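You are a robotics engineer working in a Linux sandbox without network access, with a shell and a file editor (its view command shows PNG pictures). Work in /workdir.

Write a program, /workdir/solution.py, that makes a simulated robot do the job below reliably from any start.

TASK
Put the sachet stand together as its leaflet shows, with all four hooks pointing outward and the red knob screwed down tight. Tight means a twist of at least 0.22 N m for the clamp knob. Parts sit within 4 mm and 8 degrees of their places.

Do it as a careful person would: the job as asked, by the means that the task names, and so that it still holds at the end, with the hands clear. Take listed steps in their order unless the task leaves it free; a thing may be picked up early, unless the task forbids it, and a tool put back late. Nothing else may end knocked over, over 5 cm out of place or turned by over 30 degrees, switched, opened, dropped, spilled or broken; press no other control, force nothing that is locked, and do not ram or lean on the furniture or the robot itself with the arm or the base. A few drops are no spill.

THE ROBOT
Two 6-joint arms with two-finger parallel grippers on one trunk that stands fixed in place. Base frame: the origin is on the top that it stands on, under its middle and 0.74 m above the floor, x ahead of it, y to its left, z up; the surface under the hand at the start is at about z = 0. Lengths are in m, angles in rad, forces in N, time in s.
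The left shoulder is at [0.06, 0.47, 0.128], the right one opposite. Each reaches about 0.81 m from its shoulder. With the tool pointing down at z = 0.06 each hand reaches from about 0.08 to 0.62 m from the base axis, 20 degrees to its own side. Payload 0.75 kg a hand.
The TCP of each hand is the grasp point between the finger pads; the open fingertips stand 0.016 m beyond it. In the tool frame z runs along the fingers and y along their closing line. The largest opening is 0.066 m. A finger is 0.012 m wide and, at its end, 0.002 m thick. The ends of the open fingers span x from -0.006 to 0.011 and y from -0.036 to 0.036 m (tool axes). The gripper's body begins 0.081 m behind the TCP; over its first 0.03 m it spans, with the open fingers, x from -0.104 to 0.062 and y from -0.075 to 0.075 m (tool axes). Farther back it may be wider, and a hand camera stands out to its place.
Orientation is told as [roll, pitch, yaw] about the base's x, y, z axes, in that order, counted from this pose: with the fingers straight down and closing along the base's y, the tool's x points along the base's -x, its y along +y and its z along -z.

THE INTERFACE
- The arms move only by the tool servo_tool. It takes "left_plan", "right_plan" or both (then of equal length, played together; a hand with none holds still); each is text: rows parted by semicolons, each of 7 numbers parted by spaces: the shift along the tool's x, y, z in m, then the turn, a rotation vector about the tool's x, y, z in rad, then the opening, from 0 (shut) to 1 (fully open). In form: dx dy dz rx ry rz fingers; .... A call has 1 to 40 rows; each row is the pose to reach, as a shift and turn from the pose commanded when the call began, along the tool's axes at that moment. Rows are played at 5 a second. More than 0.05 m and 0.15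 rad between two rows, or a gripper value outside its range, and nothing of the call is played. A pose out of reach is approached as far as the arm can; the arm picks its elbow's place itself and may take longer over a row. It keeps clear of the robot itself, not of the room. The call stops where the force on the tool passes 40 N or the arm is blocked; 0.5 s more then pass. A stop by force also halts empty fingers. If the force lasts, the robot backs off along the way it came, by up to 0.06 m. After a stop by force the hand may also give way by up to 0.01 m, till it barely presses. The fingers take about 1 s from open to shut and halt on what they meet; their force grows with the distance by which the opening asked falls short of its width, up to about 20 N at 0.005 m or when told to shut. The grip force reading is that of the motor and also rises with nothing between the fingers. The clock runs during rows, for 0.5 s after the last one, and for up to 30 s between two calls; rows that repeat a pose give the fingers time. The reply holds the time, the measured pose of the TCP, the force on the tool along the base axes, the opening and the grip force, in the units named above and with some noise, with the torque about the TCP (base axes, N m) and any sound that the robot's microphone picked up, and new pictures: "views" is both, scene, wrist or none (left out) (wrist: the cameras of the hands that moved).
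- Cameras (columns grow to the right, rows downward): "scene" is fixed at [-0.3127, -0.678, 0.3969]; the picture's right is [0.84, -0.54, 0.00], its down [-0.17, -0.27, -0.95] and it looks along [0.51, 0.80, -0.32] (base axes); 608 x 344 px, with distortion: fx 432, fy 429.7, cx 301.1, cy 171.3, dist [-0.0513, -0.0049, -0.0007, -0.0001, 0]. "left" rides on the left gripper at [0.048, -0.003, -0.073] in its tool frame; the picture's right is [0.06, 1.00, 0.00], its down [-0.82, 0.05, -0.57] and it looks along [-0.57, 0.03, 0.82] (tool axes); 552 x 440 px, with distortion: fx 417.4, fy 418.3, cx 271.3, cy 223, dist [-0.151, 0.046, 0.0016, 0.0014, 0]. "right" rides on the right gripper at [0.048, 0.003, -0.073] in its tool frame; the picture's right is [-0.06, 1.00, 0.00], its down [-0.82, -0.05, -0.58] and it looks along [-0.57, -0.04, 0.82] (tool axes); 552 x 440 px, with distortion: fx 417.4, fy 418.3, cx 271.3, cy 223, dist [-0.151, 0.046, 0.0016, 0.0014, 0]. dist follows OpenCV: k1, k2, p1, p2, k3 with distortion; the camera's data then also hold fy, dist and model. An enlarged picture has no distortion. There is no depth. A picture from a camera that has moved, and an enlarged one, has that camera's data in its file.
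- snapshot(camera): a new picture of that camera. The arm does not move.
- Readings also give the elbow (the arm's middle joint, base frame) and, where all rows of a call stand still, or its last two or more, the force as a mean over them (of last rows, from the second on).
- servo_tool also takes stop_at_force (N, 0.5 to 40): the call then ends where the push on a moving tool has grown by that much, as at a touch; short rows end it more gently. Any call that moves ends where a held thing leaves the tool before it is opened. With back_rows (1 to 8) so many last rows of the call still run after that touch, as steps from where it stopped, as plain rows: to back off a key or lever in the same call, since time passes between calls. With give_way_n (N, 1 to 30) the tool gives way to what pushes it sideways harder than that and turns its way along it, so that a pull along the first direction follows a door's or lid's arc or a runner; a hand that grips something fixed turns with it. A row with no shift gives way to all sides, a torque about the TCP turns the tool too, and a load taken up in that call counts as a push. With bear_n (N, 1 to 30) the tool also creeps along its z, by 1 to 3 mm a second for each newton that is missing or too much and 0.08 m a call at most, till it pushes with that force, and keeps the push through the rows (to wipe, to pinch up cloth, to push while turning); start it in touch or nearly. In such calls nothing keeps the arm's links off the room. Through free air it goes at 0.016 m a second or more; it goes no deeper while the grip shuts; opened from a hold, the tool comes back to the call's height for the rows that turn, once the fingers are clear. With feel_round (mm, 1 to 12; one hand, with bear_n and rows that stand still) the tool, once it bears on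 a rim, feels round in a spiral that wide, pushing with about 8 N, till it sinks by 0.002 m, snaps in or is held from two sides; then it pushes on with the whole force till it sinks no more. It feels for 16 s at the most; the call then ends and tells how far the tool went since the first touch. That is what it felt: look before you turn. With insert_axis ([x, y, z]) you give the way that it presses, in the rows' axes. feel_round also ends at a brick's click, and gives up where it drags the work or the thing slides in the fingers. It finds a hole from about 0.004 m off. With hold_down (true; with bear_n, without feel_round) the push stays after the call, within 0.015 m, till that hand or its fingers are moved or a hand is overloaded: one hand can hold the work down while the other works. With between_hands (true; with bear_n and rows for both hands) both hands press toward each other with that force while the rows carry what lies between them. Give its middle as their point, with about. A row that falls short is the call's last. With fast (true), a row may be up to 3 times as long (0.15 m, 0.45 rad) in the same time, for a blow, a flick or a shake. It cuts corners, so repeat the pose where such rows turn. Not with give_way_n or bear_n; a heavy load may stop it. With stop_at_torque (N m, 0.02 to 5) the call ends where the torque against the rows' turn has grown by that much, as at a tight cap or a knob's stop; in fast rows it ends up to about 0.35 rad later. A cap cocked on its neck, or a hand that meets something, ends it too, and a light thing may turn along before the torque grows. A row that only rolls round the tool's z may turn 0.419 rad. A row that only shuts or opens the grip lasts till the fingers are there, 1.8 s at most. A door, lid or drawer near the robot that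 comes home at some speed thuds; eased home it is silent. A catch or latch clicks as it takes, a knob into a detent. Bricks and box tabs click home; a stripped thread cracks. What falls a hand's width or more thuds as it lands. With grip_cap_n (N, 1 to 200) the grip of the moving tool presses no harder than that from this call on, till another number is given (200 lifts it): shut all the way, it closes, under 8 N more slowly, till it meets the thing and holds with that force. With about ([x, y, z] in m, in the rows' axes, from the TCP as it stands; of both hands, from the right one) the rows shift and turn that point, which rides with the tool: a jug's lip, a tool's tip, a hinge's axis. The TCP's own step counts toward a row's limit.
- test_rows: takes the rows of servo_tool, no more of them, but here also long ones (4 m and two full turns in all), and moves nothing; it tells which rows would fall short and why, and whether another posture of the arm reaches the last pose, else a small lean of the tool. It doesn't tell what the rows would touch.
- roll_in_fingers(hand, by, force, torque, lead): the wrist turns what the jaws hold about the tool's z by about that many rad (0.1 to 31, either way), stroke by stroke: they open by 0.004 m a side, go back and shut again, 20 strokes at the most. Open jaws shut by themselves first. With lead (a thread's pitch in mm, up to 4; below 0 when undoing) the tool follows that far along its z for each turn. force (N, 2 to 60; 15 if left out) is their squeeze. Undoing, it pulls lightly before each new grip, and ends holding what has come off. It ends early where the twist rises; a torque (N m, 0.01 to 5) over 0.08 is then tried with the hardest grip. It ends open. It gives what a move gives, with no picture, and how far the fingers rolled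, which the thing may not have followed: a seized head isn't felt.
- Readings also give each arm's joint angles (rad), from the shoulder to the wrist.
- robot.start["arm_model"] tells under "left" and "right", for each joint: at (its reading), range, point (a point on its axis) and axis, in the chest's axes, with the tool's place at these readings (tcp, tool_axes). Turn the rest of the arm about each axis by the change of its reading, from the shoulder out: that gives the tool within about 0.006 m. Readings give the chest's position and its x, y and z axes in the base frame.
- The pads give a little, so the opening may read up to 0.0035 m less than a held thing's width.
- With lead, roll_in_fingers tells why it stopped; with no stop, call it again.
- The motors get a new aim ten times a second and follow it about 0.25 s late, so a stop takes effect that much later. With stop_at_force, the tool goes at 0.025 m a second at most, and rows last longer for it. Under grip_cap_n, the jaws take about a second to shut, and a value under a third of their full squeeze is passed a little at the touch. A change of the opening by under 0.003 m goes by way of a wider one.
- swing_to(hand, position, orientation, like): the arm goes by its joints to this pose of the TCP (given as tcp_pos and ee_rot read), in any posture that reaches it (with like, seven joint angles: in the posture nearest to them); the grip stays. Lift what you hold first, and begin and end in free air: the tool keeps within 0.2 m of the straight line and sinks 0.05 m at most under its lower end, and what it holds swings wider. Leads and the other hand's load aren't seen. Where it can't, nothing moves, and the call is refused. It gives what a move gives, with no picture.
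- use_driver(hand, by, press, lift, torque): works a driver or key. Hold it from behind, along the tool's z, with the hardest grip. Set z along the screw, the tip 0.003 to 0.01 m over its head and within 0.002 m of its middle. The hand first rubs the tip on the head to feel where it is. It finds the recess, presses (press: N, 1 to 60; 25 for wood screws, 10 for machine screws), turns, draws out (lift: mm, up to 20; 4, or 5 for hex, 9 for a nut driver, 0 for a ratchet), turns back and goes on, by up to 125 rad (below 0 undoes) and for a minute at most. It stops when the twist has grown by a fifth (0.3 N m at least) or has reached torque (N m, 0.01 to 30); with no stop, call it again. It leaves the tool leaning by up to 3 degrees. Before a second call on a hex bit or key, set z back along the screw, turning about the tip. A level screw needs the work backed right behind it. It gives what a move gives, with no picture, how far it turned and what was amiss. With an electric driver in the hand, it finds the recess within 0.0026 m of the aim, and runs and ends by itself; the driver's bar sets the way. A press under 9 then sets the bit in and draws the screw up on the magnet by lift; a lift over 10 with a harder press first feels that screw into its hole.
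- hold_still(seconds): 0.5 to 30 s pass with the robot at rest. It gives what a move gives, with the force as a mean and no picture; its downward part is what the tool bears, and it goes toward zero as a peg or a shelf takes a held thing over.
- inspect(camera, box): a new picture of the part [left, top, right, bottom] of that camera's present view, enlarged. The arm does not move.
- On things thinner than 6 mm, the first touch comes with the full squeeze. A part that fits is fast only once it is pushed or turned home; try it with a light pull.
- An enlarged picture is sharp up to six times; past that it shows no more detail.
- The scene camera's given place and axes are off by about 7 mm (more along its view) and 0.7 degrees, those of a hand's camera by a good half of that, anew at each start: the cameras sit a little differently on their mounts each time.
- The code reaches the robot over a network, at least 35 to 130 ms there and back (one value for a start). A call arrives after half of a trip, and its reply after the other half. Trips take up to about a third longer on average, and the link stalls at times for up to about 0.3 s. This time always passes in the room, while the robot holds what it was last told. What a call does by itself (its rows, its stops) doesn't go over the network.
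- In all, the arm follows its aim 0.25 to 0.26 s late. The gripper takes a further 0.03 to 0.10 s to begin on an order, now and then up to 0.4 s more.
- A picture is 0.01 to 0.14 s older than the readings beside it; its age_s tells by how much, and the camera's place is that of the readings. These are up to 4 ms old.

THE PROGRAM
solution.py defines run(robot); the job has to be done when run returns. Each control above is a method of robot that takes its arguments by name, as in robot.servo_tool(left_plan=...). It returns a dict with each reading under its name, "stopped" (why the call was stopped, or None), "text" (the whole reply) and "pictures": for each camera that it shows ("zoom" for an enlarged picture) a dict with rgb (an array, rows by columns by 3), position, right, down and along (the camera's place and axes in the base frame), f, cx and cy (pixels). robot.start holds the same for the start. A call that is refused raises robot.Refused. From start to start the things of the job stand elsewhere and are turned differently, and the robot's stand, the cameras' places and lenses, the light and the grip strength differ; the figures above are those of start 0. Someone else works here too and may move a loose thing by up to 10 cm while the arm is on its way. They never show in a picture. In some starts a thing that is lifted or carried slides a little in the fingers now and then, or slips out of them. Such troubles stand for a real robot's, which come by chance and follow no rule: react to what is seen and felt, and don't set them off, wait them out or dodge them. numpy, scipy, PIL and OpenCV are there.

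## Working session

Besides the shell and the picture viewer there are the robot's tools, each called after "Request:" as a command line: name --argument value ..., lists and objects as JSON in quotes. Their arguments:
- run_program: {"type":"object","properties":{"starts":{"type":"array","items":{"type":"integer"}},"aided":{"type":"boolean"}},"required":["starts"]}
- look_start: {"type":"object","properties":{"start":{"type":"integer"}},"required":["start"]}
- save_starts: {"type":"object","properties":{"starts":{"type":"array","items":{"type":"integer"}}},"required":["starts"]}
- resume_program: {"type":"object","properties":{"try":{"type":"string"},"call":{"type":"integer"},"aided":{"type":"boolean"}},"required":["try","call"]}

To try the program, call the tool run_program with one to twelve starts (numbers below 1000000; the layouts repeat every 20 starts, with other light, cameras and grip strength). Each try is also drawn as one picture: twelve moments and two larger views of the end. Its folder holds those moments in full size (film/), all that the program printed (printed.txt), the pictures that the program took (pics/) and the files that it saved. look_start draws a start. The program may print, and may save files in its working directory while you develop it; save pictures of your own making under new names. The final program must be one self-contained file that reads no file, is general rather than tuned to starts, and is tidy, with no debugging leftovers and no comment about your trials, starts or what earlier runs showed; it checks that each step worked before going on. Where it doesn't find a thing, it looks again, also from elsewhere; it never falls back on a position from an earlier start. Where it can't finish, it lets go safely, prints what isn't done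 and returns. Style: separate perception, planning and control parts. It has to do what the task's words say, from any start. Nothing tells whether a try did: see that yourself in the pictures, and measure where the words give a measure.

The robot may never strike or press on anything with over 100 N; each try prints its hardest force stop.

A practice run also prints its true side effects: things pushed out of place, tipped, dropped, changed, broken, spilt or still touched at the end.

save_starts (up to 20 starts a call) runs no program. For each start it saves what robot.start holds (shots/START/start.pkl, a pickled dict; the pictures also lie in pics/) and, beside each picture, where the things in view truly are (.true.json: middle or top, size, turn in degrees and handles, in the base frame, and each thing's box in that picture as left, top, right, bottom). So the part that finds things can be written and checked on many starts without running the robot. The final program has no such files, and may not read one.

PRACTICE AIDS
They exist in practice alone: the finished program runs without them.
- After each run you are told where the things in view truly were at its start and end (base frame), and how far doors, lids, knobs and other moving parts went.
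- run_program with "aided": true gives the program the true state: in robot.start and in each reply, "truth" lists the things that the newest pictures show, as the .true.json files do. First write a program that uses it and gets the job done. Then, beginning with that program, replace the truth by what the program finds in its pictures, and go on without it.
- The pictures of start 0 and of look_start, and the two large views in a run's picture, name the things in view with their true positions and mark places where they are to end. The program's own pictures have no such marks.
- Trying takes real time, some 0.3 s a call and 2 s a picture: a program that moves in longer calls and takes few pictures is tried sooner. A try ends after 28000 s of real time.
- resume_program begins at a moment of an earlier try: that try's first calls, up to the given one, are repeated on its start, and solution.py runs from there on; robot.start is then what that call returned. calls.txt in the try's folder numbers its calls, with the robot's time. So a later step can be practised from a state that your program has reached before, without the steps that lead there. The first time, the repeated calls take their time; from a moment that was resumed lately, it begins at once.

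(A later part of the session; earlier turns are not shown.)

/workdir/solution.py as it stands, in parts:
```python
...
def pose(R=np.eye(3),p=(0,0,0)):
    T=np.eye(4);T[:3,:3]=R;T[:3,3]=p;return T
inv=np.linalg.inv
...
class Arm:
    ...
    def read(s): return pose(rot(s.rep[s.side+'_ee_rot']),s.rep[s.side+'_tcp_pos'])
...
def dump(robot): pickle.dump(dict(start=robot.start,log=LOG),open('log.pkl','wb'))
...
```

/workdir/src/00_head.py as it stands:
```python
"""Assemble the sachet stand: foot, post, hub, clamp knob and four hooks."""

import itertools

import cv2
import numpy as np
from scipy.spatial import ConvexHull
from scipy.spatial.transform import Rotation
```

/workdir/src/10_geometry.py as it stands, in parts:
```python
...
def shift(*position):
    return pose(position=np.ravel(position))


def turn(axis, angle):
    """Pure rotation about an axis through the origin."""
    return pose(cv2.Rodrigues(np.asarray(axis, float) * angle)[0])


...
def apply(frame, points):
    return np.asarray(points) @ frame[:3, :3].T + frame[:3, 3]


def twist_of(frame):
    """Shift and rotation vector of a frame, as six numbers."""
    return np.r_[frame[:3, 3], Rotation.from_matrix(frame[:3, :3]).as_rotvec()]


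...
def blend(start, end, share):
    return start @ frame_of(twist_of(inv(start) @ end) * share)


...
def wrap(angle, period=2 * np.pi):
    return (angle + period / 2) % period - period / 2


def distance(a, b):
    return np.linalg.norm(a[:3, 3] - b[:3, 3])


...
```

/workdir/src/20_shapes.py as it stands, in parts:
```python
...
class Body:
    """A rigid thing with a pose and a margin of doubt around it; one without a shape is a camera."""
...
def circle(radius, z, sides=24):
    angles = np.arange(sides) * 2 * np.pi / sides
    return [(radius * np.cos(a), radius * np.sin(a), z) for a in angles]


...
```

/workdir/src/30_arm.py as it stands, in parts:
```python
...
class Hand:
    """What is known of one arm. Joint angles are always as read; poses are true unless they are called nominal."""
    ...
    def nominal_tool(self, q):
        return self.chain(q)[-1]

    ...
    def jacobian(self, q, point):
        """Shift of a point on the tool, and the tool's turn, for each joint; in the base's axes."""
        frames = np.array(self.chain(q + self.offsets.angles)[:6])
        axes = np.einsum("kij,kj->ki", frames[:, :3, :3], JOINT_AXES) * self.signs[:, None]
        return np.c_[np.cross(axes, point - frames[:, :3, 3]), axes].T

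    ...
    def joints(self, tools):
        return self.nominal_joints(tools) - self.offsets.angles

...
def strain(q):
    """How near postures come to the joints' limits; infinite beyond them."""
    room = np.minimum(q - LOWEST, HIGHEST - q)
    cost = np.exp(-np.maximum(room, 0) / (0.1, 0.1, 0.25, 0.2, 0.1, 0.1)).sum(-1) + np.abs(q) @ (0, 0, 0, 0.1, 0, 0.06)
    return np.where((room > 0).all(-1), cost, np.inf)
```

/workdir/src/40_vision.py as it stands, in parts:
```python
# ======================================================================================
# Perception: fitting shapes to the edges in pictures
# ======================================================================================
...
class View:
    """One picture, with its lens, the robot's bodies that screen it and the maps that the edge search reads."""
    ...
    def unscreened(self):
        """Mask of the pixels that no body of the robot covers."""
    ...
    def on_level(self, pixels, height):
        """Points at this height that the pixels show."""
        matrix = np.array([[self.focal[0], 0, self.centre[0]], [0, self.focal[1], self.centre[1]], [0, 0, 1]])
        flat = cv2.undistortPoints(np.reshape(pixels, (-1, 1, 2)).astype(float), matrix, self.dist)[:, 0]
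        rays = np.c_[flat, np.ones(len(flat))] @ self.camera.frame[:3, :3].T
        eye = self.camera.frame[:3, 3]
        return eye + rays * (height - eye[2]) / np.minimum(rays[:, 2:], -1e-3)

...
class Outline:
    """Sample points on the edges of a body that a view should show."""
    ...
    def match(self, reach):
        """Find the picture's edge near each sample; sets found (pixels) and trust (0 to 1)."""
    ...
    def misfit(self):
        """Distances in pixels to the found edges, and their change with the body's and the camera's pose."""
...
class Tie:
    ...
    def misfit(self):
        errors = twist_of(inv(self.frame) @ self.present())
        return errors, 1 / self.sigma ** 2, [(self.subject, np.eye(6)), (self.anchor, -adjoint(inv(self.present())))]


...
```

```bash
cd /workdir && cat > src/70_control.py <<'E'

# ======================================================================================
# Control
# ======================================================================================

LAGS = np.array([[2, 34, 15, 2, 3, 2], [-2, 4, 0, -2, -3, -3]]) * 1e-3  # reading less aim: going down, going up
LAG_DOUBT = np.array([6, 22, 22, 8, 10, 8]) * 1e-3
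ROW_SHIFT, ROW_TURN = 0.042, 0.135
ROWS_PER_CALL = 40


class Arm:
    """Drives one hand. Friction makes each joint trail its aim, so the aims lead by lags learnt on the way."""

    def __init__(self, robot, hand, hands):
        self.robot, self.hand, self.hands = robot, hand, hands
        self.aim = None  # commanded joint angles, while they are known
        self.opening = FULL_OPENING
        self.lags = LAGS.copy()

    def call(self, control, **arguments):
        try:
            reply = getattr(self.robot, control)(**arguments)
        except self.robot.Refused as refusal:
            self.aim = None
            raise Setback(f"the {self.hand.side} arm refused a move: {refusal}") from refusal
        for hand in self.hands:
            hand.read(reply)
        return reply

    def take_aim(self):
        """Rows count from the commanded pose, so command a known one where the arm stands."""
        aim = self.hand.q - self.lags.mean(0)
        tool = self.hand.nominal_tool(aim)
        self.call("swing_to", hand=self.hand.side, position=tool[:3, 3].tolist(), like=np.insert(aim, 2, 0).tolist(),
                  orientation=Rotation.from_matrix(tool[:3, :3] @ DOWN).as_euler("xyz").tolist())
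        self.aim = aim

    def present_aim(self):
        if self.aim is None:
            self.take_aim()
        return self.aim

    def play(self, aims, **options):
        for first in range(0, len(aims), ROWS_PER_CALL):
            batch = aims[first:first + ROWS_PER_CALL]
            back = inv(self.hand.nominal_tool(self.present_aim()))
            rows = [(*twist_of(back @ self.hand.nominal_tool(aim)), self.opening / FULL_OPENING) for aim in batch]
            plan = "; ".join(" ".join(f"{number:.6f}" for number in row) for row in rows)
            reply = self.call("servo_tool", **{f"{self.hand.side}_plan": plan}, views="none", **options)
            self.aim = batch[-1]
            if reply["stopped"] or "reach" in reply["text"] or np.abs(self.hand.q - self.aim).max() > 0.25:
                log(reply["text"])  #D
                self.aim = None
                raise Setback(f"the {self.hand.side} arm stopped: {reply['stopped'] or 'it fell short'}")

    def paced(self, corners, speed):
        """Aims for the rows along a line through joint angles, easing in and out."""
        line = np.vstack([np.linspace(a, b, 12) for a, b in zip(corners, corners[1:])])
        tools = [self.hand.nominal_tool(q) for q in line]
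        moves = np.array([twist_of(inv(a) @ b) for a, b in zip(tools, tools[1:])])
        rows = np.maximum(np.linalg.norm(moves[:, :3], axis=1) / ROW_SHIFT, np.linalg.norm(moves[:, 3:], axis=1) / ROW_TURN)
        gone = np.r_[0, np.cumsum(rows / speed + 1e-9)]
        for count in itertools.count(1):
            pace = np.minimum(np.minimum(np.arange(1, count + 1) * 0.45, np.arange(count, 0, -1) * 0.35), 1)
            if pace.sum() >= gone[-1]:
                times = np.cumsum(pace) * gone[-1] / pace.sum()
                return list(np.transpose([np.interp(times, gone, angles) for angles in line.T]))

    def learn_lags(self, rising, joints):
        seen = np.clip(self.hand.q - self.aim, LAGS[rising, range(6)] - LAG_DOUBT, LAGS[rising, range(6)] + LAG_DOUBT)
        self.lags[rising, range(6)] += 0.75 * joints * (seen - self.lags[rising, range(6)])

    def travel(self, postures, speed=1.0, free=True):
        """Go through postures; free says that nothing is touched on the way."""
        corners, last = [self.present_aim()], self.hand.q
        lag = last - self.aim
        for q in postures:
            rising, moving = (q > last).astype(int), np.abs(q - last) > 0.002
            lag = np.where(moving, self.lags[rising, range(6)], lag)
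            corners.append(q - lag)
            last = q
        self.play(self.paced(corners, speed))
        if free:
            self.learn_lags(rising, moving)

    def glide(self, tool, speed=0.5, free=True):
        """Take the tool to a pose along a straight line."""
        count = int(distance(self.hand.tool, tool) / 0.025) + 1
        postures = self.hand.joints([blend(self.hand.tool, tool, (k + 1) / count) for k in range(count)])
        if (np.minimum(postures - LOWEST, HIGHEST - postures) < -0.1).any():
            raise Setback(f"the {self.hand.side} arm cannot reach that far")
        self.travel(postures, speed, free)

    def error(self, tool, point):
        """What is missing to a pose: the shift of a point, given in the tool's axes, and the turn; in the base's axes."""
        return np.r_[apply(tool, point) - apply(self.hand.tool, point), twist_of(tool @ inv(self.hand.tool))[3:]]

    def nudge(self, tool, point, free=True):
        """One small step towards a pose, by as few joints as may be and minding the point more than the turn."""
        weights = np.array([1, 1, 0.6, 0.06, 0.06, 0.06])
        slopes = self.hand.jacobian(self.hand.q, apply(self.hand.tool, point)) * weights[:, None]
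        damping = np.diag([0.03, 0.04, 0.04, 0.03, 0.02, 0.01]) ** 2
        step = np.linalg.solve(slopes.T @ slopes + damping, slopes.T @ (self.error(tool, point) * weights))
        rising, moving = (step > 0).astype(int), np.abs(step) * np.linalg.norm(slopes, axis=0) > 0.12 * MM
        aim = np.where(moving, self.hand.q + step - self.lags[rising, range(6)], self.present_aim())
        self.play([(self.aim + aim) / 2, aim])
        if free:
            self.learn_lags(rising, moving)

    def settle(self, tool, point=FINGERTIP, within=(0.7, 1.2), tries=4):
        """Bring the tool to a nearby pose, to within so many mm sideways and in height."""
        for _ in range(tries):
            error = self.error(tool, point)
            if (np.hypot(*error[:2]) < within[0] * MM and abs(error[2]) < within[1] * MM
                    and np.linalg.norm(error[3:]) < 0.8 * DEG):
                break
            self.nudge(tool, point)
        log("   settled", self.hand.side, (self.error(tool, point) * 1e3).round(1))  #D

    def set_fingers(self, opening):
        self.opening = float(np.clip(opening, 0, FULL_OPENING))
        self.play([self.present_aim()] * 2)
E
cat > dev/wrap.py <<'E'

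# ---- development wrapper (not part of the final program)
import pickle as _pickle, time as _time
np.set_printoptions(precision=3, suppress=True, linewidth=200)
_T = [0.0, 0]
def log(*a): print("[%3d %5.1f]" % (_T[1], _T[0]), *a, flush=True)
def tw(T): t = twist_of(T); return np.r_[t[:3] * 1e3, t[3:] / DEG].round(1)
class _Recorder:
    def __init__(s, robot):
        s._r = robot; s.start = robot.start; s.Refused = robot.Refused; s.calls = [("start", {}, s.slim(robot.start))]
    def slim(s, rep):
        rep = dict(rep)
        if rep.get("pictures"):
            rep["pictures"] = {k: {**p, "rgb": cv2.imencode(".png", p["rgb"], [16, 1])[1].tobytes()} for k, p in rep["pictures"].items()}
        return rep
    def __getattr__(s, name):
        def call(**kw):
            try: rep = getattr(s._r, name)(**kw)
            except s.Refused as e:
                s.calls.append((name, kw, str(e))); raise
            s.calls.append((name, kw, s.slim(rep))); _T[0] = rep.get("time_s", _T[0]); _T[1] += 1
            return rep
        return call
_run = run
def run(robot):
    rec = _Recorder(robot); t = _time.process_time()
    try: _run(rec)
    finally:
        log("cpu %.0f s, pictures %d" % (_time.process_time() - t, sum(len(c[2].get("pictures") or ()) for c in rec.calls if isinstance(c[2], dict))))
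        _pickle.dump(rec.calls, open("calls.pkl", "wb"))
E
cat > dev/build.py <<'E'
#!/usr/bin/env python3
"""build.py [final | extra.py]: concatenates src/ into solution.py"""
import glob,sys,re
src=''.join(open(f).read()+'\n' for f in sorted(glob.glob('/workdir/src/[0-9]*.py')))
if sys.argv[1:]==['final']:
    src='\n'.join(l for l in src.split('\n') if not l.rstrip().endswith('#D'))
    src=re.sub(r'\n+(?=# ={80,}\n# [A-Z])','\n\n\n',src).rstrip()+'\n'
else:
    for f in sys.argv[1:]: src+='\n'+open(f).read()
    src+=open('/workdir/dev/wrap.py').read()
open('/workdir/solution.py','w').write(src); compile(src,'solution.py','exec'); print(src.count('\n'),'lines')
E
cat >> src/00_head.py <<'E'

class Setback(Exception):
    """A step did not work out."""

E
cat > dev/lib.py <<'E'
import glob,pickle,sys,os,json,time
os.environ.setdefault('OPENBLAS_NUM_THREADS','1')
for _f in sorted(glob.glob('/workdir/src/[0-9]*.py')): exec(compile(open(_f).read(),_f,'exec'))
np.set_printoptions(precision=3,suppress=True,linewidth=190)
from PIL import Image
def log(*a): print(*a)
campose=camera_frame
def draw(view,bodies,blockers=(),scale=1,reach=2,label='',screens=False):
    im=cv2.resize(view.rgb,None,fx=scale,fy=scale,interpolation=cv2.INTER_CUBIC)
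    if screens:
        m=cv2.resize(view.unscreened(),None,fx=scale,fy=scale,interpolation=0); im[m==0]=im[m==0]*.7+np.array([0,0,76])
    for b in bodies:
        if b.frame is None: continue
        o=Outline(view,b,[*view.screens,*blockers],4).match(reach)
        if not len(o.pixels): continue
        e=np.abs(o.misfit()[0])
        for p,t,ee in zip(o.pixels,o.trust,e):
            c=(0,255,0) if t>.5 and ee<1 else (0,200,255) if t>.3 and ee<2 else (255,0,255)
            cv2.circle(im,tuple((((p+.5)*scale-.5)*8).astype(int)),8 if scale>1 else 6,c,-1,cv2.LINE_AA,3)
    cv2.putText(im,label,(4,14),0,.5,(255,0,255),1,cv2.LINE_AA)
    return im
def sheet(ims,out='/workdir/tmp/a.png',cols=3,scale=1):
    if scale!=1: ims=[cv2.resize(i,None,fx=scale,fy=scale,interpolation=cv2.INTER_AREA) for i in ims]
    h=max(i.shape[0] for i in ims);w=max(i.shape[1] for i in ims);cols=min(cols,len(ims))
    W=np.zeros((h*((len(ims)+cols-1)//cols),w*cols,3),np.uint8)
    for k,i in enumerate(ims): W[k//cols*h:k//cols*h+i.shape[0],k%cols*w:k%cols*w+i.shape[1]]=i
    Image.fromarray(W).save(out)
def tw(T): t=twist_of(T); return np.r_[t[:3]*1e3,t[3:]/DEG].round(1)
def fat(rep):
    if isinstance(rep,dict) and rep.get('pictures'):
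        rep=dict(rep); rep['pictures']={k:{**p,'rgb':cv2.imdecode(np.frombuffer(p['rgb'],np.uint8),1)} for k,p in rep['pictures'].items()}
    return rep
def calls_of(run): return pickle.load(open(run+'/calls.pkl','rb'))
E
cat > tmp/survey_poses.py <<'E'
exec(open('/workdir/dev/lib.py').read())
s=pickle.load(open('shots/0/start.pkl','rb'))
for side,m in(('left',1),('right',-1)):
  h=Hand(side,s); print(h.q,tw(h.nominal_mount))
  for p,yaw,lean,ld in [((.27,.14,.28),-75,12,-60),((.2,.16,.28),-125,0,0),((.27,.3,.29),170,0,0),((.36,.27,.29),-140,15,-35),((.2,.3,.29),-10,0,0),((.27,.15,.28),-25,15,-60),((.33,.16,.29),75,28,-50),((.22,.33,.3),-70,0,0)]:
    d=np.array([np.cos(ld*m*DEG),np.sin(ld*m*DEG),0])
    T=shift(p[0],p[1]*m,p[2])@turn(np.cross(d,Z),lean*DEG)@turn(Z,yaw*m*DEG)@pose(DOWN)
    q=h.joints(T); v=View(s['pictures'][side],Body(None,T@h.mount.frame))
    print(q,round(float(strain(q)),2),v.on_level([[275,10],[275,200],[275,400]],0)[:,:2].round(2).tolist())
E
python3 tmp/survey_poses.py
```

```text
[ 0.907  0.305  1.161 -0.001  1.689  0.905] [ 47.1  -2.5 -72.  -28.1 -26.4  83.7]
[ 0.999 -0.021  1.436  0.01   1.517 -0.31 ] 0.04 [[0.3, 0.09], [0.37, -0.11], [0.57, -0.7]]
[ 1.147 -0.051  1.456 -0.     1.736 -1.035] 0.09 [[0.2, 0.16], [0.11, 0.01], [-0.07, -0.29]]
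[ 0.681 -0.275  1.655 -0.     1.762 -2.636] 0.22 [[0.27, 0.3], [0.09, 0.32], [-0.27, 0.36]]
[ 0.584 -0.153  1.558  0.007  1.475 -1.859] 0.12 [[0.43, 0.22], [0.3, 0.1], [0.05, -0.13]]
[ 0.882 -0.436  1.788 -0.     1.789  0.707] 0.08 [[0.2, 0.3], [0.38, 0.28], [0.74, 0.24]]
[ 0.981 -0.085  1.518  0.017  1.447  0.545] 0.05 [[0.31, 0.09], [0.5, 0.01], [1.09, -0.23]]
[ 0.849 -0.133  1.593  0.012  1.194  2.156] 0.14 [[0.43, 0.05], [0.45, 0.22], [0.48, 0.45]]
[ 0.719 -0.452  1.766  0.     1.827 -0.503] 0.08 [[0.22, 0.33], [0.3, 0.16], [0.45, -0.18]]
[0.876 0.15  1.239 0.001 1.763 0.872] [ 48.3   3.9 -73.1 -26.8 -28.5  90.3]
[ 0.999 -0.021  1.436  0.01   1.517 -0.31 ] 0.04 [[0.29, -0.09], [0.36, 0.11], [0.56, 0.7]]
[ 1.147 -0.051  1.456  0.     1.736 -1.035] 0.09 [[0.2, -0.17], [0.11, -0.02], [-0.08, 0.29]]
[ 0.681 -0.275  1.655  0.     1.762 -2.636] 0.22 [[0.27, -0.3], [0.09, -0.32], [-0.27, -0.37]]
[ 0.584 -0.153  1.558  0.007  1.475 -1.859] 0.12 [[0.42, -0.23], [0.29, -0.11], [0.04, 0.12]]
[ 0.882 -0.436  1.788 -0.     1.789  0.707] 0.08 [[0.2, -0.3], [0.38, -0.28], [0.74, -0.23]]
[ 0.981 -0.085  1.518  0.017  1.447  0.545] 0.05 [[0.3, -0.08], [0.5, -0.0], [1.09, 0.25]]
[ 0.849 -0.133  1.593  0.012  1.194  2.156] 0.14 [[0.43, -0.04], [0.46, -0.22], [0.49, -0.45]]
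[ 0.719 -0.452  1.766  0.     1.827 -0.503] 0.08 [[0.22, -0.33], [0.29, -0.16], [0.44, 0.19]]
```

```bash
cd /workdir && cat > tmp/exp.py <<'E'
SURVEY = [((.22,.33,.3),-70,0,0),((.33,.16,.29),70,28,-50),((.27,.14,.28),-70,14,-30),((.2,.16,.28),-115,15,-150),((.27,.3,.29),175,8,60)]
def survey_pose(hand,k):
    p,yaw,lean,ld=SURVEY[k]; m=1 if hand.side=='left' else -1
    d=np.array([np.cos(ld*m*DEG),np.sin(ld*m*DEG),0])
    return shift(p[0],p[1]*m,p[2])@turn(np.cross(d,Z),lean*DEG)@turn(Z,yaw*m*DEG)@pose(DOWN)
def run(robot):
    hands=[Hand(s,robot.start) for s in('left','right')]; arms=[Arm(robot,h,hands) for h in hands]
    for a in arms: a.travel([a.hand.joints(survey_pose(a.hand,0))])
    for a in arms:
        for k in (0,1,2,3,4):
            q=a.hand.joints(survey_pose(a.hand,k))
            if k: a.travel([q])
            log(k,q,((a.hand.q-q)*1e3).round(0),tw(inv(survey_pose(a.hand,k))@a.hand.tool))
            r=robot.snapshot(camera=a.hand.side)
        a.travel([a.hand.joints(survey_pose(a.hand,0))])
    log(r.keys(),r['text'])
    robot.snapshot(camera='scene')
E
python3 dev/build.py tmp/exp.py; (for i in $(seq 40); do sleep 2; ps -eo rss,cmd | grep -c 'python'; done > tmp/ps.txt 2>&1 &)
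```

```text
886 lines
```

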